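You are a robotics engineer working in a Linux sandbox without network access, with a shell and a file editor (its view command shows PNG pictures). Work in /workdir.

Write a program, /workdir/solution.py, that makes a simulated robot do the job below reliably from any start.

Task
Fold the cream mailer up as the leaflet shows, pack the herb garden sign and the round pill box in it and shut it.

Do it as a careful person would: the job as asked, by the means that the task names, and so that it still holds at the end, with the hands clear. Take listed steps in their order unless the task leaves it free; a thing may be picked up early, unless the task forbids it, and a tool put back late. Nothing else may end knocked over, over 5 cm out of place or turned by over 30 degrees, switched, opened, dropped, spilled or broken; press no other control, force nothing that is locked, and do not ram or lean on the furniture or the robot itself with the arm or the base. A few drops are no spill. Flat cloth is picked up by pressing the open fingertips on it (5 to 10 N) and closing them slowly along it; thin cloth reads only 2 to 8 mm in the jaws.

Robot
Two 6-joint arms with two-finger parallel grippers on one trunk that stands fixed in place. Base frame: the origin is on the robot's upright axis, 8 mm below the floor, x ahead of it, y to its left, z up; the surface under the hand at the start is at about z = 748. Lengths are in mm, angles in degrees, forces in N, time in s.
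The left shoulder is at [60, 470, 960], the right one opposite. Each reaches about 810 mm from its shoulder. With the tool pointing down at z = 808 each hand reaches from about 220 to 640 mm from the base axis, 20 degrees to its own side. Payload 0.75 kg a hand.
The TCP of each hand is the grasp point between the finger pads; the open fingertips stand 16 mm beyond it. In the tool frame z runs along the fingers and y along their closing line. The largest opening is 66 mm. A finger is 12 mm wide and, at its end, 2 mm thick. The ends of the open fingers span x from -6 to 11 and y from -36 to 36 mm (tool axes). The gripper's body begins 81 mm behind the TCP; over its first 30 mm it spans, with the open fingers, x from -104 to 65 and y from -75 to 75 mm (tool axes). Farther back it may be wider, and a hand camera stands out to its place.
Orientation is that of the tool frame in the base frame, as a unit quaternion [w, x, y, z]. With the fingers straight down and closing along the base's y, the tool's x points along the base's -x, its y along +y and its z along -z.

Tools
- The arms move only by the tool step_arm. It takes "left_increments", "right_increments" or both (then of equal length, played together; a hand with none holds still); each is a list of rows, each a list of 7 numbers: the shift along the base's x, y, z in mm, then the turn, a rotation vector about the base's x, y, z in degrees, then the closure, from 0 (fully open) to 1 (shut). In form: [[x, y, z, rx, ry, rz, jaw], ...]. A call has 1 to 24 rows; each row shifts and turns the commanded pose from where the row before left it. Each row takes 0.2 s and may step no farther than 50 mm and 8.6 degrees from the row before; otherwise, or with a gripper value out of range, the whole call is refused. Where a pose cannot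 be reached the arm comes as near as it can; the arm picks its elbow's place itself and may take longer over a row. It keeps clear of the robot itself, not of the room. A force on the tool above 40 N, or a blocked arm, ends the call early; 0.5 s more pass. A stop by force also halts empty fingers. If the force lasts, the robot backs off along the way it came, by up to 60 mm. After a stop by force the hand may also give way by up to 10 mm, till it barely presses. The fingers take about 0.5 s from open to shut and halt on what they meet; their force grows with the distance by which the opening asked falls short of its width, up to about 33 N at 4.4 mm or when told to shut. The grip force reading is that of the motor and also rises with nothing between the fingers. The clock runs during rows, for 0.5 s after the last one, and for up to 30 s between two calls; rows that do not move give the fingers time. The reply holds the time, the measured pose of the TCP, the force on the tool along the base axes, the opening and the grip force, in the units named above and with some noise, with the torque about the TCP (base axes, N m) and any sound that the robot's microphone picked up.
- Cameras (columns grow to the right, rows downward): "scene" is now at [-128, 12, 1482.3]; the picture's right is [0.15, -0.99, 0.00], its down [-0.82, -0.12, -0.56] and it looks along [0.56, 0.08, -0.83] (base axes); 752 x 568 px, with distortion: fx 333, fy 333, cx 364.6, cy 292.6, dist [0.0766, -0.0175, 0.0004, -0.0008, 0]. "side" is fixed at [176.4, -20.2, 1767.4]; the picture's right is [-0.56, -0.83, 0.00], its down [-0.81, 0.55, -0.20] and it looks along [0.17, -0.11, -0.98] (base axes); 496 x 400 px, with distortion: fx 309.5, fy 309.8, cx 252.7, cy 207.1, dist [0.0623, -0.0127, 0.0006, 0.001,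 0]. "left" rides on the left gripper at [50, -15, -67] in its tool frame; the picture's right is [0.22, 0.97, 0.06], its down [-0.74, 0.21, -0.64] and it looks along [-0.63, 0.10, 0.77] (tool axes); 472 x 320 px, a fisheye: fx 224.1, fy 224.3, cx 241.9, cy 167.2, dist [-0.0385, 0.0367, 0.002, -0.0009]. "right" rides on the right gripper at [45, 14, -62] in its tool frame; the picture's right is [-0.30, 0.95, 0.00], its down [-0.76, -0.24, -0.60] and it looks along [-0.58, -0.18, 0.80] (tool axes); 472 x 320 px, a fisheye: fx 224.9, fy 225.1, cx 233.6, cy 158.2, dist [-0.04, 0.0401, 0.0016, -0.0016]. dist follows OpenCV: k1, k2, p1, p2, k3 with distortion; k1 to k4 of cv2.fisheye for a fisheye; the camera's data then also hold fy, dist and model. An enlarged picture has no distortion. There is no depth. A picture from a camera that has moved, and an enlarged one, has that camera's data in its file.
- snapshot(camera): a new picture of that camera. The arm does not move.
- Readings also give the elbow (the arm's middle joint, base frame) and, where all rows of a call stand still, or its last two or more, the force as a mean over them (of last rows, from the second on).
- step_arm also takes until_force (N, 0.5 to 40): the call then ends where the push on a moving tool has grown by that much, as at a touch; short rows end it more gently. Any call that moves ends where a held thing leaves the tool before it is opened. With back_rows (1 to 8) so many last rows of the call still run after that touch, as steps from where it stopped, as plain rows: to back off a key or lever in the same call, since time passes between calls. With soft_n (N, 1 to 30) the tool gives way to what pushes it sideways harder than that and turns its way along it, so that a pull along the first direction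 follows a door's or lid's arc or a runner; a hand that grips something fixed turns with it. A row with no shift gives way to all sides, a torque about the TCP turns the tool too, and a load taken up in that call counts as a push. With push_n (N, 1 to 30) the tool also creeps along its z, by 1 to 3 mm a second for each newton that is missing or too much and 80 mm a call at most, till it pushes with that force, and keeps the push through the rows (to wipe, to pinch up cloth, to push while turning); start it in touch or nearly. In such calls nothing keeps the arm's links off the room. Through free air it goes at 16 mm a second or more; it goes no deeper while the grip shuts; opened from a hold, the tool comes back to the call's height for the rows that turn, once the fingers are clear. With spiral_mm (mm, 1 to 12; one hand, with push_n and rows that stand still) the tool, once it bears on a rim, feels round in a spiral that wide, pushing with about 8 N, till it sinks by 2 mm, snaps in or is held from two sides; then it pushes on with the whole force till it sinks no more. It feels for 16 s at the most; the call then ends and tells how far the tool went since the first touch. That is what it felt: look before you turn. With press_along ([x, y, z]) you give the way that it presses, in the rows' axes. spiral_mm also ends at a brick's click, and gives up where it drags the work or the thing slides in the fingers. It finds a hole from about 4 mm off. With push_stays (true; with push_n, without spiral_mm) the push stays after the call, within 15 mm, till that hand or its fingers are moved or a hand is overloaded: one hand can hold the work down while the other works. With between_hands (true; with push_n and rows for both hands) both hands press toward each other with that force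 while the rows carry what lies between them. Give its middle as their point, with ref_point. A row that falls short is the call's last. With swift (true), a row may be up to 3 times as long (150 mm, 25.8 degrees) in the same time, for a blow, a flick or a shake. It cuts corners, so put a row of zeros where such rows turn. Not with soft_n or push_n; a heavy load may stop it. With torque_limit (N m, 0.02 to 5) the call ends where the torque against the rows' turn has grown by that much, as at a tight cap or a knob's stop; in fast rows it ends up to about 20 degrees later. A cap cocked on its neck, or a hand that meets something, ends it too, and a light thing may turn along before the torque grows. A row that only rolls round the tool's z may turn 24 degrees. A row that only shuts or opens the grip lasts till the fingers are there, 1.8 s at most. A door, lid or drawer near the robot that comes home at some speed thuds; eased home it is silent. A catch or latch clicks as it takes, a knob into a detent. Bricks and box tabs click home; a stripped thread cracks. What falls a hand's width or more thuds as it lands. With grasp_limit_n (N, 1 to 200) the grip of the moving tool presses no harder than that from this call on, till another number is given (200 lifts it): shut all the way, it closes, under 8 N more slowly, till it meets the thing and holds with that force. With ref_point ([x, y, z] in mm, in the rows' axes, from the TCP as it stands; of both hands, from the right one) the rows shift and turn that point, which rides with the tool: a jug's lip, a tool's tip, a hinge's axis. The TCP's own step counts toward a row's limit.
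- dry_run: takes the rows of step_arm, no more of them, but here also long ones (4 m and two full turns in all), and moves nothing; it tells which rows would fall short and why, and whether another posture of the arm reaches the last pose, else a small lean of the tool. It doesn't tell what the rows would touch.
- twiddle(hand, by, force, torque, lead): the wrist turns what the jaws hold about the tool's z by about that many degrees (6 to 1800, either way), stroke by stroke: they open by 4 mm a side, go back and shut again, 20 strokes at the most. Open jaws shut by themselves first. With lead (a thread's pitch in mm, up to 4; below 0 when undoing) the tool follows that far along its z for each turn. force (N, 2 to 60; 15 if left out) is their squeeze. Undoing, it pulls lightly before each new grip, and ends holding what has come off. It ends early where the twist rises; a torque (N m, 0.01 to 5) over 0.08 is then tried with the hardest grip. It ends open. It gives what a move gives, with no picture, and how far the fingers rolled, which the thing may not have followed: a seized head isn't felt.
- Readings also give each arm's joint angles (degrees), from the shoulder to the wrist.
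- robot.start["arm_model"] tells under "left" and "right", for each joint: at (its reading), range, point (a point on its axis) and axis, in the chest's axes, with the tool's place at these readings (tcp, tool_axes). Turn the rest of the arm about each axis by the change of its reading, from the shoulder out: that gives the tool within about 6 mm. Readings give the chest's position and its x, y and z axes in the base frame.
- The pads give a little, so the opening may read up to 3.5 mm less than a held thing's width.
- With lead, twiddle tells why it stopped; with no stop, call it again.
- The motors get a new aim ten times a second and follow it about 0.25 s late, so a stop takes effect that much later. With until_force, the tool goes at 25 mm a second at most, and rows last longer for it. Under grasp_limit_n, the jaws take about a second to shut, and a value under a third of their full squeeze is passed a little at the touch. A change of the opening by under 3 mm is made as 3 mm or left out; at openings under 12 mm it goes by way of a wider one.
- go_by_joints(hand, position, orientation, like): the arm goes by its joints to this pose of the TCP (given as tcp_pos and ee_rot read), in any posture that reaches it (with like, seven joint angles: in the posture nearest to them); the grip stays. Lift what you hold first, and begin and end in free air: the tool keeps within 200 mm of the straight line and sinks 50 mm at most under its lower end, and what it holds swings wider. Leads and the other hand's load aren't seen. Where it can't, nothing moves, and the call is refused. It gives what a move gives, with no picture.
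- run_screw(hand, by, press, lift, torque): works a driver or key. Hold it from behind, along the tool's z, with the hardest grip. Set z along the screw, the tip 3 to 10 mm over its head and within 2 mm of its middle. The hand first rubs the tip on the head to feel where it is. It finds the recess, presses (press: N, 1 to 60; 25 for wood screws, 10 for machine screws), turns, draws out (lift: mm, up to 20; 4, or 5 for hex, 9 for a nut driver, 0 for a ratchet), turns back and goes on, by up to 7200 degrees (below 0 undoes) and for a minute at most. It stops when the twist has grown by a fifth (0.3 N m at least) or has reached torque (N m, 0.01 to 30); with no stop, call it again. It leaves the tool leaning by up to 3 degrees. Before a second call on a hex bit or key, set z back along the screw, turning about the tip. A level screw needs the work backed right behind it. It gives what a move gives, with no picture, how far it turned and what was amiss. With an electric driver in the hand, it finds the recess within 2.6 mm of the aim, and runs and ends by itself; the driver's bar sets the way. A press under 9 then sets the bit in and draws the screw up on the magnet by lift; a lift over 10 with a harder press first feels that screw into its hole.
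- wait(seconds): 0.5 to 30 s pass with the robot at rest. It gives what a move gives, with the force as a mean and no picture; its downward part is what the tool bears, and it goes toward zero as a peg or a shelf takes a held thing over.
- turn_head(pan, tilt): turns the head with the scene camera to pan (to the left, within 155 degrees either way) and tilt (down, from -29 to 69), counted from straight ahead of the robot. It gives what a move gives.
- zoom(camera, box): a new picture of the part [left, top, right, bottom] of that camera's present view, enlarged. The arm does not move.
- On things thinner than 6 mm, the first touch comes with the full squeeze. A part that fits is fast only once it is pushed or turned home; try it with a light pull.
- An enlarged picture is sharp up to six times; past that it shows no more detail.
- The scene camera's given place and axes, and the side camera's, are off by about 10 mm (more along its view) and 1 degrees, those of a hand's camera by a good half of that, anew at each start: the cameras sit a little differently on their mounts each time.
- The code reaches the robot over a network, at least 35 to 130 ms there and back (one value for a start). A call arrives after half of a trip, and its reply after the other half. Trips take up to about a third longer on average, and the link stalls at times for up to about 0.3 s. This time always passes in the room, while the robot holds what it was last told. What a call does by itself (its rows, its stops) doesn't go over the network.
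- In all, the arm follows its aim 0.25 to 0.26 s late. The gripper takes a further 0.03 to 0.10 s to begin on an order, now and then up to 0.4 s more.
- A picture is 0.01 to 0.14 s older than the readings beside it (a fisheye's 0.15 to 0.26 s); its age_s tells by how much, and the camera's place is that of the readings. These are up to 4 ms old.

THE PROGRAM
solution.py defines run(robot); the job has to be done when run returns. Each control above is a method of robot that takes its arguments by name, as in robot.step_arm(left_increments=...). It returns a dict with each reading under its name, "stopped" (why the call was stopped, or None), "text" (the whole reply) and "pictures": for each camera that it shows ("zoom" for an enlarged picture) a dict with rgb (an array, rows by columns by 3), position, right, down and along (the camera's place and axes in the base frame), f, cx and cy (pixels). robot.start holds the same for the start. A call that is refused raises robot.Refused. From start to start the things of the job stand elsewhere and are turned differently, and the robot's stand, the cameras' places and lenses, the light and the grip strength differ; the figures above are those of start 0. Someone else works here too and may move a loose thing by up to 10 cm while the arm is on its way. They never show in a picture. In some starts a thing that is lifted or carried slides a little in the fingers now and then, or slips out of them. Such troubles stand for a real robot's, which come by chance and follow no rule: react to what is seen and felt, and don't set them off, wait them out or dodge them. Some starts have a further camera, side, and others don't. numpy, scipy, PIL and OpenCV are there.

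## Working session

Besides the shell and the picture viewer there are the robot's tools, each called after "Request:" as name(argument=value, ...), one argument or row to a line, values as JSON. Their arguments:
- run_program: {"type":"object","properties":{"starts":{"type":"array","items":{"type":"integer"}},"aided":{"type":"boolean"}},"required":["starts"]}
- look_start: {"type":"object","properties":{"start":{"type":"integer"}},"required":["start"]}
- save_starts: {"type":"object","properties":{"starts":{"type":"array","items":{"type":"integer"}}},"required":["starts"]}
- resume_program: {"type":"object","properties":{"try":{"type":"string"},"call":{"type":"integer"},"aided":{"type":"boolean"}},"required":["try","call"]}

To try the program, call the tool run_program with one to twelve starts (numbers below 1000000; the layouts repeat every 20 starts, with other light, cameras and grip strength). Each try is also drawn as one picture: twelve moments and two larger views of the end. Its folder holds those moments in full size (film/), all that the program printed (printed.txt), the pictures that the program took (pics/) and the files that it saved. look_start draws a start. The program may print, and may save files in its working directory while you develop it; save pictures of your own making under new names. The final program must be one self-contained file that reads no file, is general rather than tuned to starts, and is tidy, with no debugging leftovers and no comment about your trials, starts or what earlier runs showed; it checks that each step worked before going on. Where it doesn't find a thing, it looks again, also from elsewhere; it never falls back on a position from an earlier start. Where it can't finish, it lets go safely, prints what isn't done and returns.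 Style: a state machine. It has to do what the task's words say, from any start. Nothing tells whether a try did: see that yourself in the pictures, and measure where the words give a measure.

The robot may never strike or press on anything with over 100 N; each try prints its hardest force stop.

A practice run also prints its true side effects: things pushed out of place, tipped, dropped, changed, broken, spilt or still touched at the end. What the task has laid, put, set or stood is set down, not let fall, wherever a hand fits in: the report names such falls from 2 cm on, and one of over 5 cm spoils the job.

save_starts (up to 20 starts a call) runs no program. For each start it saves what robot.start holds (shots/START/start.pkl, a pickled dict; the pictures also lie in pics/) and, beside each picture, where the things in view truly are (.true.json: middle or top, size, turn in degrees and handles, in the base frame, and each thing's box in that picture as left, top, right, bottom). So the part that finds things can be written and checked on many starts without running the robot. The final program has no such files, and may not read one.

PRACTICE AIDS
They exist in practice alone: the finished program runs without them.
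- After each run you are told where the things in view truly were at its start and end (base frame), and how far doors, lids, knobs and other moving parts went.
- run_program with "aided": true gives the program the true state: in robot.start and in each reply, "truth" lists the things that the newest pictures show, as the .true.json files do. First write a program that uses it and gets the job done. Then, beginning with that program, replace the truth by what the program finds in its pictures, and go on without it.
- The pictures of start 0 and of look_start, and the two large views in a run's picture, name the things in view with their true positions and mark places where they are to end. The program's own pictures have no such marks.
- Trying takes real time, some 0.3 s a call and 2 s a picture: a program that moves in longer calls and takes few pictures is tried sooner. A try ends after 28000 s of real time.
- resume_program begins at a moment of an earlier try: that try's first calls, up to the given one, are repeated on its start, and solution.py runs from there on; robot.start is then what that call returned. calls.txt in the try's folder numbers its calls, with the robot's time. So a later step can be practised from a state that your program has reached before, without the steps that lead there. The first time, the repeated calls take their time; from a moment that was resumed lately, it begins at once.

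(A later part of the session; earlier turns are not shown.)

```bash
cd /workdir && cat src/core.py src/model.py src/vision.py
```

```text
from collections import namedtuple

import numpy as np
import cv2
from scipy.spatial.transform import Rotation
from scipy.optimize import least_squares
from scipy import ndimage

HANDS = ("left", "right")
SIDE = {"left": 1, "right": -1}
UPPER_ARM, FOREARM, WRIST_TO_TCP, UPPER_BEND = 305.9, 300.0, 199.8, 11.3
EX, EY, EZ = np.eye(3)


def vec(*a):
    return np.array(a, float)


def unit(v):
    v = np.asarray(v, float)
    return v / np.linalg.norm(v)


def turn(axis, degrees):
    return from_rotvec(unit(axis) * degrees)


def rotvec(R):
    return np.degrees(Rotation.from_matrix(R).as_rotvec())


def from_rotvec(v):
    return cv2.Rodrigues(np.radians(np.asarray(v, float)))[0]


def from_quat(q):
    return Rotation.from_quat([q[1], q[2], q[3], q[0]]).as_matrix()


def sind(a):
    return np.sin(np.radians(a))


def cosd(a):
    return np.cos(np.radians(a))


def atan2d(y, x):
    return np.degrees(np.arctan2(y, x))


def steps(a, b, n):
    return np.linspace(a, b, n + 1)[1:]


def wrap(degrees, period=360):
    return (degrees + period / 2) % period - period / 2


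def tool_axes(z, y):
    """Tool orientation with the fingers along z, closing as nearly along y as can be."""
    z = unit(z)
    y = unit(np.asarray(y, float) - z * np.dot(y, z))
    return np.column_stack([np.cross(y, z), y, z])


def arm_joints(hand, p, R):
    """Joint angles (waist, shoulder, elbow, forearm roll, wrist pitch, wrist roll) and the wrist's reach."""
    w = p - R[:, 2] * WRIST_TO_TCP - vec(60, 470 * SIDE[hand], 960)
    reach = np.linalg.norm(w)
    d = min(reach, UPPER_ARM + FOREARM - 1e-6)
    waist = atan2d(w[1], w[0])
    inner = np.degrees(np.arccos((UPPER_ARM**2 + d**2 - FOREARM**2) / (2 * UPPER_ARM * d)))
    bend = np.degrees(np.arccos((d**2 - UPPER_ARM**2 - FOREARM**2) / (2 * UPPER_ARM * FOREARM)))
    upper = atan2d(np.hypot(w[0], w[1]), w[2]) - inner
    M = (turn(EZ, waist) @ turn(EY, upper + bend)).T @ R
    pitch = np.degrees(np.arccos(np.clip(M[2, 2], -1, 1)))
    q = vec(waist, upper - UPPER_BEND, bend + UPPER_BEND, atan2d(M[1, 2], M[0, 2]), pitch, atan2d(M[2, 1], -M[2, 0]))
    return q, reach


class Camera:
    """One picture with its lens and its place."""

    def __init__(self, pic):
        self.rgb = np.asarray(pic["rgb"])
        self.p = np.array(pic["position"], float)
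        u, _, vt = np.linalg.svd(np.column_stack([pic["right"], pic["down"], pic["along"]]))
        self.R = u @ vt
        self.f = vec(pic["f"], pic.get("fy", pic["f"]))
        self.c = vec(pic["cx"], pic["cy"])
        self.dist = None if pic.get("dist") is None else np.array(pic["dist"], float)
        self.fisheye = pic.get("model") == "fisheye"

    def lens(self, q):
        """Pixels of points given in the camera's own axes."""
        if self.fisheye:
            r = np.hypot(q[..., :1], q[..., 1:2]) + 1e-9
            t = np.arctan2(r, q[..., 2:])
            xy = q[..., :2] * t * np.polyval([*self.dist[::-1], 1], np.minimum(t * t, 2.0)) / r
        else:
            xy = q[..., :2] / np.maximum(q[..., 2:], 1e-3)
            if self.dist is not None:
                k1, k2, p1, p2, k3 = self.dist
                r2 = np.minimum((xy * xy).sum(-1, keepdims=True), 3.0)
                xy = xy * (np.polyval([k3, k2, k1, 1], r2) + 2 * xy @ vec(p2, p1)[:, None]) + r2 * vec(p2, p1)
        return xy * self.f + self.c

    def project(self, points):
        return self.lens((points - self.p) @ self.R)


# ----------------------------------------------------------------------------
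# The mailer's die-cut. Its own frame: origin on the table under the middle of
# the floor, x toward the lid, y to the left, z up.
# ----------------------------------------------------------------------------

CARD = 2.8
MID = CARD / 2


def mailer_panels():
    """name: (parent, a point of the crease, the crease's axis, outline when flat)."""
    def both(half):
        return half + [(x, -y) for x, y in reversed(half)]

    notch = [(-115 + 11.3 * cosd(a), 11.3 * sind(a)) for a in (90, 60, 30, 10)]
    panels = {
        "floor": (None, (0, 0), EX, both([(-54, 88.2), (54, 88.2)])),
        "front": ("floor", (-54, 0), EY, both([(-54, 85), (-115, 85)] + notch)),
        "back": ("floor", (54, 0), -EY, both([(54, 85), (115, 85)])),
        "lid": ("back", (115, 0), -EY, both([(115, 77.2), (220, 77.2)])),
        "tuck": ("lid", (220, 0), -EY, both([(220, 71.8), (254, 71.8), (261, 70.3), (267.6, 65.8), (271.7, 59.5), (273, 52)])),
    }
    ear = [(57.5, 85), (57.5, 130), (61.5, 134), (97, 134), (111.2, 109.3), (112.7, 85)]
    wing = [(118, 77.2), (119.5, 85.5), (122.5, 92.5), (129, 102.3), (138.5, 111.6), (151.2, 121), (162.2, 128.1),
            (194.8, 128.1), (213.2, 77.2)]
    for hand, s in SIDE.items():
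        for name, parent, y0, outline in (
                ("front ear", "front", 85, [(-x, y) for x, y in ear]),
                ("back ear", "back", 85, ear),
                ("wing", "lid", 77.2, wing),
                ("outer", "floor", 88.2, [(-54, 88.2), (-55.5, 94), (-55.5, 149.2), (55.5, 149.2), (55.5, 94), (54, 88.2)]),
                ("top", hand + " outer", 149.2, [(-51.3, 149.2), (-51.2, 156), (51.2, 156), (51.3, 149.2)]),
                ("inner", hand + " top", 156, [(-51.2, 156), (-48.3, 213.7), (48.3, 213.7), (51.2, 156)])):
            panels[hand + " " + name] = (parent, (0, s * y0), s * EX, [(x, s * y) for x, y in outline])
    return {name: (parent, vec(*point, MID), axis, np.array(outline, float))
            for name, (parent, point, axis, outline) in panels.items()}


PANELS = mailer_panels()


def folded(angles):
    """For each panel the (R, t) that takes its flat points to where they lie at these crease angles."""
    placed = {}
    for name, (parent, point, axis, _) in PANELS.items():
        R0, t0 = placed.get(parent, (np.eye(3), np.zeros(3)))
        R = turn(axis, angles.get(name, 0.0))
        placed[name] = (R0 @ R, R0 @ (point - R @ point) + t0)
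    return placed


def on_panel(name, x, y, z=0.0, **angles):
    """Where a point of the flat blank lies when the creases stand at these angles."""
    R, t = folded({key.replace("_", " "): a for key, a in angles.items()})[name]
    return R @ vec(x, y, z) + t


def hanging_on(creases):
    """The panels that move with these creases."""
    moved = set(creases)
    for name, (parent, *_) in PANELS.items():
        if parent in moved:
            moved.add(name)
    return moved


def edge_samples(outline, step):
    """Points along a closed outline, each with its outward normal."""
    samples = []
    sense = np.sign(cv2.contourArea(outline.astype(np.float32), True))
    for a, b in zip(outline, np.roll(outline, -1, 0)):
        n = max(1, int(round(np.linalg.norm(b - a) / step)))
        dx, dy = unit(b - a) * sense
        samples += [(*(a + (b - a) * (i + 0.5) / n), MID, dy, -dx, 0) for i in range(n)]
    return np.array(samples)


def panel_chart():
    chart = np.full((1200, 1200), -1, np.int16)
    for index, (*_, outline) in enumerate(PANELS.values()):
        cv2.fillPoly(chart, [np.int32(np.round(outline * 2 + 600))], index)
    return chart


CHART = panel_chart()


def panel_at(points):
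    """The number of the panel at these points of the flat blank, or -1."""
    cells = np.clip(points[..., :2] * 2 + 600.5, 0, 1199).astype(int)
    return CHART[cells[..., 1], cells[..., 0]]


def panel_edges():
    samples = np.vstack([np.insert(edge_samples(outline, 5.0), 6, index, 1)
                         for index, (*_, outline) in enumerate(PANELS.values())])
    at_tab = (abs(samples[:, 1]) > 212) & (abs(abs(samples[:, 0]) - 28) < 13)
    points, normals, panels = samples[~at_tab, :3], samples[~at_tab, 3:6], samples[~at_tab, 6].astype(int)
    return points, normals, panels, panel_at(points + normals * 1.2) < 0


EDGE_POINTS, EDGE_NORMALS, EDGE_PANELS, EDGE_IS_CUT = panel_edges()
Edges = namedtuple("Edges", "flat panels points outward is_cut weights")


class Mailer:
    """Where the mailer is and how far each crease is folded."""

    def __init__(self, origin, yaw=0.0):
        self.origin, self.yaw, self.angles = np.array(origin, float), yaw, dict.fromkeys(PANELS, 0.0)

    @property
    def axes(self):
        return turn(EZ, self.yaw)

    def to_room(self, points):
        return self.origin + np.asarray(points, float) @ self.axes.T

    def to_own(self, points):
        return (points - self.origin) @ self.axes

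    def corners(self):
        return [self.to_room(np.insert(PANELS[name][3], 2, MID, 1) @ R.T + t) for name, (R, t) in folded(self.angles).items()]


def frames(angles):
    placed = folded(angles).values()
    return np.array([R for R, _ in placed]), np.array([t for _, t in placed])


def seen_edges(angles, eye, ignored=(), absent=()):
    """The edges that show from `eye`: those against the table, and cut edges that face it."""
    R, t = frames(angles)
    present = np.array([index for index, name in enumerate(PANELS) if name not in absent])

    def first_hit(targets):
        start = np.einsum("kij,ki->kj", R[present], eye - t[present])[:, None]
        rays = (targets - eye) @ R[present]
        share = (MID - start[..., 2]) / (rays[..., 2] + 1e-9)
        hit = panel_at(start + rays * share[..., None]) == present[:, None]
        return np.where(hit, share, np.inf).min(0)

    own = np.isin(EDGE_PANELS, [index for index, name in enumerate(PANELS) if name not in ignored and name not in absent])
    flat, panels = EDGE_POINTS[own], EDGE_PANELS[own]
    points = np.einsum("nij,nj->ni", R[panels], flat) + t[panels]
    normals, faces = np.einsum("nij,nj->ni", R[panels], EDGE_NORMALS[own]), R[panels, :, 2]
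    distance = np.linalg.norm(eye - points, axis=1)
    view = (eye - points) / distance[:, None]
    facing, open_to = (normals * view).sum(1), (faces * view).sum(1)
    weights = np.hypot(facing, open_to) + 1e-6
    outward = (normals * abs(open_to)[:, None] - faces * (np.sign(open_to) * facing)[:, None]) / weights[:, None]
    side = MID * np.clip((faces * outward).sum(1) * 20, -1, 1)[:, None]
    border = points + faces * side
    rim = np.isinf(first_hit(border + outward * 2.2))
    rim[rim] = np.isinf(first_hit(border[rim] + outward[rim] * 6))
    cut = EDGE_IS_CUT[own] & (facing > 0.4)
    cut[cut] = np.minimum(first_hit(points[cut] + normals[cut]), first_hit(points[cut] + outward[cut] * 0.5)) > 1 - 4 / distance[cut]
    return Edges(np.vstack([(flat + EZ * side)[rim], flat[cut]]), np.r_[panels[rim], panels[cut]],
                 np.vstack([border[rim], points[cut]]), np.vstack([outward[rim], outward[cut]]),
                 np.arange(rim.sum() + cut.sum()) >= rim.sum(), np.r_[weights[rim], weights[cut]])


# ----------------------------------------------------------------------------
# Seeing. A model's edges are projected into a picture and moved till they lie
# on the picture's edges.
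# ----------------------------------------------------------------------------


def blur(layer, sigma):
    return cv2.GaussianBlur(layer, (0, 0), max(sigma, 0.3))


def disc(diameter):
    return cv2.getStructuringElement(cv2.MORPH_ELLIPSE, (int(diameter) | 1,) * 2)


class Picture(Camera):
    """The layer `warm` is high on card and low on the table and the robot."""

    def __init__(self, pic):
        super().__init__(pic)
        self.red, self.green, self.blue = cv2.split(np.log(blur(self.rgb.astype(np.float32), 0.7) + 10))
        self.warm = (self.red - 0.75 * self.green) / 0.15
        self.blurred = {}

    def scale(self, point):
        """Pixels to a millimetre."""
        return self.f[0] / np.linalg.norm(point - self.p)

    def shows(self, pixels):
        height, width = self.warm.shape
        return (pixels[..., 0] > 2) & (pixels[..., 0] < width - 3) & (pixels[..., 1] > 2) & (pixels[..., 1] < height - 3)

    def sample(self, layer, pixels):
        grid = np.clip(pixels, -9, 9999).astype(np.float32).reshape(-1, *pixels.shape[-2:])
        return cv2.remap(layer, grid, None, cv2.INTER_LINEAR, borderMode=cv2.BORDER_REPLICATE).reshape(pixels.shape[:-1])

    def layers(self, scale, slack):
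        """`warm` and the dark lines of the card's cut edges, both spread by `slack` mm."""
        if slack not in self.blurred:
            cut = blur(cv2.morphologyEx(self.blue, cv2.MORPH_BLACKHAT, disc(6 * scale + 2)), scale) / 0.3
            self.blurred[slack] = (blur(self.warm, slack * scale / 2),
                                   blur(cv2.dilate(cut, disc(slack * scale)), slack * scale / 2))
        return self.blurred[slack]

    def support(self, edges, points, outward, slack):
        """How well edges at these points agree with the picture, to within `slack` mm."""
        warm, cut = self.layers(self.scale(points.reshape(-1, 3).mean(0)), slack)
        inner, outer = self.project(points - outward * slack), self.project(points + outward * slack)
        strength = np.where(edges.is_cut, self.sample(cut, (inner + outer) / 2), self.sample(warm, inner) - self.sample(warm, outer))
        return ((np.tanh(np.maximum(strength, -0.3)) - 0.4) * edges.weights * self.shows(outer)).sum(-1)

    def edge_offsets(self, layers, is_line, pixels, normals, reach):
        """How far along its normal each point has a step down in the first layer, or a line in the second."""
        offsets = np.arange(-np.ceil(reach) - 2, np.ceil(reach) + 2.1, 0.5)
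        along = pixels[:, None] + normals[:, None] * offsets[:, None]
        level, line = (self.sample(layer, along) for layer in layers)
        strength = np.where(is_line[:, None], line[:, 3:-3], level[:, :-6] - level[:, 6:])
        offsets = offsets[3:-3]
        best = 1 + np.argmax((strength * (1 - 0.3 * (offsets / offsets[-1]) ** 2))[:, 1:-1], 1)
        a, b, c = (strength[np.arange(len(best)), best + i] for i in (-1, 0, 1))
        found = (b > 0.4) & (b >= np.maximum(a, c) * 0.97) & self.shows(pixels)
        return found, offsets[best] + 0.25 * np.clip((a - c) / np.minimum(a - 2 * b + c, -1e-6), -2, 2)

    def fit(self, layers, is_line, pixels_of, normals, spread, reaches):
        """The parameters (each within about its `spread` of zero) that put a model's edge pixels on the picture's edges."""
        normals = normals / (np.linalg.norm(normals, axis=1, keepdims=True) + 1e-9)
        x, prior = np.zeros(len(spread) + 1), 1 / np.r_[spread, 0.3] ** 2
        for reach in reaches:
            pixels = pixels_of(x[:-1])
            found, offsets = self.edge_offsets(layers, is_line, pixels + normals * (x[-1] * ~is_line)[:, None], normals, reach)
            J = np.column_stack([((pixels_of(x[:-1] + nudge) - pixels) * normals).sum(1) * 10
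                                 for nudge in np.eye(len(spread)) / 10] + [~is_line])
            step = np.zeros_like(x)
            for width in np.geomspace(reach / 2, max(0.4, reach / 8), 6):
                weights = found / (1 + ((offsets - J @ step) / width) ** 2) ** 2 / (3 * width) ** 2
                step = np.linalg.solve(J.T @ (J * weights[:, None]) + np.diag(prior), J.T @ (weights * offsets) - prior * x)
            x += step
        return x[:-1], found & (abs(offsets - J @ step) < 1.2), self.shows(pixels)


def thinned(edges, count):
    return Edges(*(part[::max(1, len(part) // count)] for part in edges))


def search_mailer(picture, mailer, span, turns, slack, ignored=()):
    """Try the mailer at all places within `span` mm and `turns` degrees, and put it at the best."""
    edges = thinned(seen_edges(mailer.angles, mailer.to_own(picture.p), ignored), 110)
    way = np.arange(-span, span + 0.1, slack)
    shifts = np.array([(x, y, 0) for x in way for y in way])
    yaws = mailer.yaw + np.linspace(-turns, turns, 2 * int(turns / slack * 2.5) + 1)
    scores = np.array([picture.support(edges, mailer.origin + edges.points @ turn(EZ, -yaw) + shifts[:, None],
                                       edges.outward @ turn(EZ, -yaw), slack) for yaw in yaws])
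    i, j = np.unravel_index(np.argmax(scores), scores.shape)
    mailer.origin, mailer.yaw = mailer.origin + shifts[j], wrap(yaws[i])


def search_crease(picture, mailer, name, absent=()):
    eye = mailer.to_own(picture.p)

    def score(angle):
        edges = seen_edges({**mailer.angles, name: angle}, eye, absent=absent)
        return picture.support(edges, mailer.to_room(edges.points), edges.outward @ mailer.axes.T, 3)

    step = 1.5 if name in ("back", "lid") else 3
    mailer.angles[name] = max(np.arange(0, 94 if PANELS[name][0] == "floor" or name == "lid" else 121, step), key=score)


def fit_mailer(picture, mailer, creases=(), ignored=()):
    """Refine the mailer's place and these creases. Tells which share of its edges is found."""
    scale = picture.scale(mailer.origin)
    edges = seen_edges(mailer.angles, mailer.to_own(picture.p), ignored)

    def changed(x):
        angles = {**mailer.angles, **{name: mailer.angles[name] + a for name, a in zip(creases, x[3:])}}
        return mailer.origin + (x[0], x[1], 0), mailer.yaw + x[2], angles

    def pixels_of(x):
        origin, yaw, angles = changed(x)
        R, t = frames(angles)
        return picture.project(origin + (np.einsum("nij,nj->ni", R[edges.panels], edges.flat) + t[edges.panels]) @ turn(EZ, -yaw))

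    normals = picture.project(mailer.to_room(edges.points + edges.outward)) - picture.project(mailer.to_room(edges.points))
    x, found, shown = picture.fit(picture.layers(scale, 0), edges.is_cut, pixels_of, normals,
                                  [10, 10, 5] + [3] * len(creases), np.maximum(2, vec(7, 4, 2.5, 1.5) * scale))
    mailer.origin, mailer.yaw, mailer.angles = changed(x)
    return found.sum() / max(shown.sum(), len(shown) / 2)


def fit_camera(picture, mailer, turns=0):
    """Correct the camera's place by what it sees of the flat blank. Tells how many edge points were found."""
    edges = seen_edges(mailer.angles, mailer.to_own(picture.p))
    edges = Edges(*(part[~edges.is_cut] for part in edges))
    points, outward = mailer.to_room(edges.points), edges.outward @ mailer.axes.T

    def score(R):
        picture.R = R
        return picture.support(edges, points, outward, 8)

    way = np.arange(-turns, turns + 0.1, 1.5)
    picture.R = max([picture.R @ from_rotvec((a, b, 0)) for a in way for b in way], key=score)

    def pixels_of(x):
        return picture.lens((points - picture.p - x[:3]) @ from_rotvec(x[3:]) @ picture.R)

    x, found, _ = picture.fit((picture.warm, picture.warm), edges.is_cut, pixels_of,
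                              picture.project(points + outward) - picture.project(points),
                              [20, 20, 20, 4, 4, 4], (20, 14, 9, 5, 3, 2))
    picture.p, picture.R = picture.p + x[:3], from_rotvec(x[3:]) @ picture.R
    return found.sum()
```

```bash
cd /workdir && cat src/arm.py src/rig.py src/dev.py
```

```text
# ----------------------------------------------------------------------------
# The arms: where the hand truly is, and what to command to get it somewhere.
# ----------------------------------------------------------------------------

DOWN = tool_axes(-EZ, EY)
JOINT_PLAY = vec(0.22, 0.0, 0.46, 0.14, 0.11, 0.28)
JOINT_PLAY_PER_NM = vec(0, 0.095, 0, 0, 0, 0)
JOINT_SAG_PER_NM = vec(0, 0.17, 0.17, 0.3, 0.2, 0)
JOINT_STIFFNESS = vec(1.25, 4.8, 3.9, 0.9, 1.7, 0.4)
JOINT_FLEX_PER_NM = vec(0, 0, 0.3, 1.5, 0, 0)


def arm_statics(hand, p, R):
    """Joint angles, the Jacobian (mm and degrees per degree) and each joint's load from gravity (N m)."""
    q, _ = arm_joints(hand, p, R)
    shoulder = vec(60, 470 * SIDE[hand], 960)
    waist = turn(EZ, q[0])
    across = waist @ EY
    elbow = shoulder + waist @ turn(EY, q[1] + UPPER_BEND) @ EZ * UPPER_ARM
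    forearm = waist @ turn(EY, q[1] + q[2])
    wrist = p - R[:, 2] * WRIST_TO_TCP
    axes = np.array([EZ, across, across, forearm[:, 2], forearm @ turn(EZ, q[3]) @ EY, R[:, 2]])
    points = np.array([shoulder, shoulder, elbow, wrist, wrist, wrist])
    load = np.zeros(6)
    for centre, mass, joints in (((shoulder + elbow) / 2, 0.9, 2), ((elbow + wrist) / 2, 0.75, 3),
                                 (p - R @ vec(12, 0, 105), 0.75, 6)):
        load[:joints] += (np.cross(centre - points, -EZ * 0.00981 * mass) * axes).sum(1)[:joints]
    return q, np.vstack([np.radians(np.cross(axes, p - points).T), axes.T]), load


class Arm:
    def __init__(self, hand, reading):
        self.hand = hand
        self.offsets = np.zeros(6)
        self.flex = JOINT_FLEX_PER_NM.copy()
        self.shift = np.zeros(3)
        self.mount = np.zeros(6)
        self.lead = np.zeros(6)
        self.bias = np.zeros(6)
        self.jaw = 0.0
        self.push = np.zeros(3)
        self.take(reading)
        self.restart()
        self.command = (self.command[0], DOWN if np.linalg.norm(rotvec(self.read[1] @ DOWN.T)) < 3 else self.command[1])

    def take(self, reading):
        self.read = (np.array(reading[self.hand + "_tcp_pos"], float), from_quat(reading[self.hand + "_ee_rot"]))
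        self.force = np.array(reading[self.hand + "_contact_force"], float)
        self.width = float(reading[self.hand + "_grip_width"])

    def restart(self):
        """Go on from where the hand is, as after a stop."""
        self.aim = self.pose
        self.joints = arm_joints(self.hand, *self.read)[0]
        self.lead = np.zeros(6)
        self.command = self.command_for(*self.aim)

    def to_true(self, p, R):
        _, J, load = arm_statics(self.hand, p, R)
        e = J @ (self.offsets + self.flex * load)
        return p + e[:3] + self.shift, from_rotvec(e[3:]) @ R

    def to_read(self, p, R):
        pr, Rr = p, R
        for _ in range(2):
            pt, Rt = self.to_true(pr, Rr)
            pr, Rr = pr + p - pt, R @ Rt.T @ Rr
        return pr, Rr

    @property
    def pose(self):
        return self.to_true(*self.read)

    def command_for(self, p, R):
        """The command that brings the hand to a true pose: it leads each joint by its friction and its sag."""
        p, R = self.to_read(p, R)
        q, J, load = arm_statics(self.hand, p, R)
        self.lead = np.clip(self.lead + ((q - self.joints + 180) % 360 - 180) / 0.06, -1, 1)
        self.joints = q
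        torque = np.degrees(J[:3].T @ self.push) / 1000
        e = J @ (self.lead * (JOINT_PLAY + JOINT_PLAY_PER_NM * abs(load)) - JOINT_SAG_PER_NM * load
                 + torque / JOINT_STIFFNESS)
        return p + e[:3] - self.bias[:3], from_rotvec(e[3:]) @ R @ from_rotvec(-self.bias[3:])

    def row_to(self, p, R, jaw, push):
        self.push = push
        pc, Rc = self.command_for(p, R)
        shift, spin = pc - self.command[0], rotvec(Rc @ self.command[1].T)
        shift *= min(1, 49.5 / max(np.linalg.norm(shift), 1e-9))
        spin *= min(1, 8.5 / max(np.linalg.norm(spin), 1e-9))
        self.command = (self.command[0] + shift, from_rotvec(spin) @ self.command[1])
        self.aim, self.jaw = (p, R), jaw
        return [float(x) for x in (*shift, *spin, jaw)]

    def miss(self):
        p, R = self.pose
        return np.r_[p - self.aim[0], rotvec(self.aim[1].T @ R)]

    def learn(self, gain=0.7):
        """After a move through free air: take up what the model of the joints leaves over."""
        self.bias += gain * self.miss()


# ----------------------------------------------------------------------------
# Moves. They are written for the right hand in the mailer's frame; the left
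# hand makes their mirror image.
# ----------------------------------------------------------------------------

TIP = vec(3.5, 0, 16)
OPEN = 66.0
NO_FORCE = np.zeros(3)


class Trouble(Exception):
    """A step did not go as it should."""


def lean(toward, tilt, yaw):
    """The tool turned by yaw about the upright, then tilted so that the fingers point to the bearing `toward`."""
    return turn(turn(EZ, toward) @ EY, -tilt) @ turn(EZ, yaw) @ DOWN


class Rig:
    def __init__(self, robot):
        self.robot = robot
        self.arms = {name: Arm(name, robot.start) for name in HANDS}
        self.heard = []

    def call(self, name, **arguments):
        reply = getattr(self.robot, name)(**arguments)
        if "left_tcp_pos" in reply:
            for arm in self.arms.values():
                arm.take(reply)
        for line in reply["text"].split("\n"):
            if line.startswith("heard:"):
                self.heard += [word.strip() for word in line[6:].split(",")]
        return reply

    def rows(self, arm, path, speed):
        """Cut a path of (position, orientation, closure, force) into rows."""
        rows = []
        (p0, R0), jaw0, f0 = arm.aim, arm.jaw, arm.push
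        for p, R, jaw, f in path:
            spin = rotvec(R @ R0.T)
            n = int(np.ceil(max(0.5, np.linalg.norm(p - p0) / speed, np.linalg.norm(spin) / 7, np.linalg.norm(f - f0) / 5)))
            rows += [(p0 + (p - p0) * s, from_rotvec(spin * s) @ R0, jaw0 + (jaw - jaw0) * s, f0 + (f - f0) * s)
                     for s in steps(0, 1, n)]
            p0, R0, jaw0, f0 = p, R, jaw, f
        return rows

    def move(self, paths, speed=30, free=False, **options):
        """Play the hands' paths together. After a free move the arms learn what they missed by."""
        rows = {name: self.rows(self.arms[name], path, speed) for name, path in paths.items()}
        count = max(map(len, rows.values()))
        done = 0
        while done < count:
            batch = range(done, min(count, done + 24))
            reply = self.call("step_arm", **options, **{
                name + "_increments": [self.arms[name].row_to(*own[min(i, len(own) - 1)]) for i in batch]
                for name, own in rows.items()})
            why = reply["stopped"] or ("out of reach" if "out of reach" in reply["text"] else None)
            if not why:
                done += len(batch)
                continue
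            for name in rows:
                self.arms[name].restart()
            if "left the tool" not in why:
                raise Trouble(why)
            done += int(why.split("row ")[1].split()[0])
            count = max(count, done + 1)
        if free:
            for name in rows:
                self.arms[name].learn()


class Hand:
    def __init__(self, rig, mailer, name):
        self.rig, self.mailer, self.name, self.arm = rig, mailer, name, rig.arms[name]
        self.mirror = np.diag([1.0, -SIDE[name], 1.0])

    def at(self, point, R, gap=0.0, pad=0, force=NO_FORCE):
        """A waypoint that puts a fingertip (pad -1 or 1), or the point between the two, at `point`."""
        axes = self.mailer.axes @ self.mirror
        R = axes @ R @ self.mirror
        tip = self.mirror @ (TIP + EY * pad * gap / 2)
        return self.mailer.origin + axes @ np.asarray(point, float) - R @ tip, R, 1 - gap / OPEN, axes @ np.asarray(force, float)

    def here(self, shift=NO_FORCE, gap=None, force=NO_FORCE):
        axes = self.mailer.axes @ self.mirror
        p, R = self.arm.aim
        return p + axes @ np.asarray(shift, float), R, self.arm.jaw if gap is None else 1 - gap / OPEN, axes @ np.asarray(force, float)

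    def tip(self):
        p, R = self.arm.pose
        return self.mirror @ self.mailer.axes.T @ (p + R @ TIP - self.mailer.origin)

    def go(self, *path, speed=30, free=False, **options):
        self.rig.move({self.name: path}, speed, free, **options)

    def way_home(self, height=130):
        rise = max(0.0, height - self.tip()[2])
        return [self.here(), self.here(EZ * rise), self.at((-10, -250, 150), lean(90, 20, 90), OPEN * (1 - self.arm.jaw))]

    def home(self, height=130):
        self.go(*self.way_home(height), speed=40)

    def press(self, x, y, R, gap=OPEN, pad=0, force=20.0, above=80):
        """Hold the card down with the fingertips."""
        point = vec(x, y, CARD + 5 * abs(R[2, 0]))
        self.go(self.at(point + vec(0, -0.3, 1) * above, R, gap, pad), self.at(point + EZ * 12, R, gap, pad), free=True)
        self.go(self.at(point, R, gap, pad), self.at(point, R, gap, pad, -EZ * force), speed=5)

import pickle, time, json, builtins, traceback
np.set_printoptions(precision=1, suppress=True, linewidth=200)
def say(*a, **k):
    with open("out.txt", "a") as f: builtins.print(*a, file=f, **k)
def short(A):
    ab = lambda n: n.replace('left ','L').replace('right ','R').replace('front ear','fear').replace('back ear','bear')
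    return " ".join("%s=%.0f" % (ab(n), a) for n, a in A.items() if abs(a) > 1.5)
PEEK = True
class DevRig(Rig):
    def __init__(s, robot, mailer, state=None):
        s.mailer = mailer; s.T = {}; s.n = 0; s.V = {}; s.op = ''; s.skip = (); s.shown = {}
        if state is None:
            Rig.__init__(s, robot)
            s.scene = dict(robot.start['pictures']['scene'], rgb=np.zeros(robot.start['pictures']['scene']['rgb'].shape[:2] + (0,)))
        else:
            s.robot = robot; s.heard = []; s.arms = {}
            for h in HANDS: s.arms[h] = Arm.__new__(Arm); s.arms[h].__dict__.update(state[h])
            s.n, s.T, s.V, s.scene = state['n'], state['T'], state['V'], state['scene']; mailer.__dict__.update(state['mailer'])
        s.truth(robot.start)
    def truth(s, r):
        s.fresh = []
        for t in r.get("truth") or []:
            n = t["name"].replace("cream mailer ", ""); s.T[n] = t; s.fresh.append(n)
    def call(s, name, tag='', **kw):
        r = Rig.call(s, name, **kw); s.n += 1; s.truth(r)
        extra = [l for l in r["text"].split("\n") if not l.startswith(("t:", "left_", "right_", "chest", "head")) and "joints allow" not in l]
        if extra and name == 'step_arm': say("   !!", s.n, [e[:130] for e in extra])
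        if 't' in r: s.V['t'] = r['t']
        s.log(dict(r, call=name, args=kw, tag=tag or s.op))
        return r
    def log(s, rec):
        rec['n'] = s.n
        rec["state"] = dict(n=s.n, V=s.V, T=s.T, scene=s.scene, mailer=s.mailer.__dict__, **{h: s.arms[h].__dict__ for h in HANDS})
        with open("log.pkl", "ab") as f: pickle.dump(rec, f)
    def mark(s, op, *skip):
        s.op = op; s.skip = skip; say('#', s.n, 't=%.0f' % s.V.get('t', 0), op); s.log(dict(call='mark', tag=op))
    def move(s, paths, speed=30, free=False, **o):
        if PREVIEW: s.check({h: s.rows(s.arms[h], p, speed) for h, p in paths.items()})
        Rig.move(s, paths, speed, free, **o)
        for h in paths:
            a = s.arms[h]; m = a.miss()[:3] @ s.mailer.axes
            if np.linalg.norm(m) > 6: say('   ', s.n, h[0], 'miss', m, 'F', a.force, 'w', a.width)
    def check(s, P):
        N = max(map(len, P.values())); worst = {}; skip = set(s.skip); m = s.mailer
        for n, v in PANELS.items():
            if v[0] in skip: skip.add(n)
        for i in range(N - 1, -1, -1):
            S = {}
            for h in HANDS:
                p, R, j = P[h][min(i, len(P[h]) - 1)][:3] if h in P else (*s.arms[h].aim, s.arms[h].jaw)
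                S[h] = (p, R, 66 * (1 - j))
                if h not in P: continue
                for n, (d, part) in clearance(h, *S[h], m.origin, m.axes, m.angles, skip).items():
                    if d < (10 if n == 'slab' else 5) and d < worst.get(h[0] + ':' + n, (99,))[0]: worst[h[0] + ':' + n] = (d, part, i)
                for t in joint_trouble(h, p, R): worst.setdefault(h[0] + ':' + t.split()[0], (t, i))
            if i % 2 == 0 or i == N - 1:
                d, part = hands_gap(S['left'], S['right'])
                if d < 12 and d < worst.get('hands', (99,))[0]: worst['hands'] = (d, part, i)
        line = [f for f in traceback.extract_stack() if f.name not in ('move', 'go', 'check', 'home', 'press')][-1]
        if worst: say("   ??", line.name, SRC[line.lineno - 1].strip()[:50], '|', N, " ".join("%s%s" % (k, str(v).replace("'", "").replace(", ", ",")) for k, v in worst.items()))
    def peek(s, tag='', half=150, force=False):
        if PREVIEW or not (PEEK or force): return
        point = s.mailer.origin + s.mailer.axes @ vec(20, 0, 50); c = Camera(s.scene)
        u, v = c.project(point)[0]; H, W = c.rgb.shape[:2]
        b = half * c.f[0] / ((point - c.p) @ c.R[:, 2]); a = b * W / H
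        u = np.clip(u, a, W - a); v = np.clip(v, b, H - b)
        s.call("zoom", tag, camera='scene', box=[float(x) for x in (u - a, v - b, u + a, v + b)])
        m = s.T.get("cream mailer", {}); A = true_angles(s.T)
        new = {n: a for n, a in A.items() if abs(a - s.shown.get(n, 0)) > 1.5}; s.shown.update(new)
        say("   ==", s.n, tag, "M", m.get("centre"), m.get("yaw", 0) + 90, m.get("tilt") or '', "" if "cream mailer" in s.fresh else "(old)", short({n: a or 1.6 for n, a in new.items()}) , 'w', *[a.width for a in s.arms.values()])
    def look(s, tag='look', **expect):
        if PREVIEW:
            s.mailer.angles.update({k.replace('_', ' '): v for k, v in expect.items()}); return
        s.peek(tag, 190, True); m = s.T['cream mailer']
        s.mailer.origin[:2] = m['centre'][:2]; s.mailer.yaw = m['yaw'] + 90
        for n in ('front wall', 'back wall'):
            if n in s.fresh: ax = np.array(s.T[n]['axis']); s.mailer.yaw = np.degrees(np.arctan(-ax[0] / ax[1]))
        s.mailer.angles.update(true_angles(s.T))

CAL6={'left':[-5.06,4.11,1.83,-0.42,-0.57,0.11,1.24,-0.19,0.33,-3.3,-0.71,0.9,1.99,-0.49,3.,0.,0.,0.19,1.23,-0.05,-0.25],
'right':[8.88,2.9,-9.71,-0.82,-0.58,0.3,0.96,0.24,-0.71,-2.09,-1.94,2.07,-1.41,6.88,-2.39,0.,-0.19,0.71,1.36,0.26,0.18]}
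def setup(robot):
    m = Mailer(); g = DevRig(robot, m, STATE)
    if STATE is None:
        for h in HANDS:
            x=np.array(CAL6[h]); a=g.arms[h]; a.mount,a.offsets,a.shift,a.flex=x[:6],x[6:12],x[12:15],x[15:21]; a.aim=a.pose
        m.origin=vec(364.1,23.9,745.3); m.yaw=-0.87
    return g, Hand(g, m, 'left'), Hand(g, m, 'right')
PREVIEW = False
```

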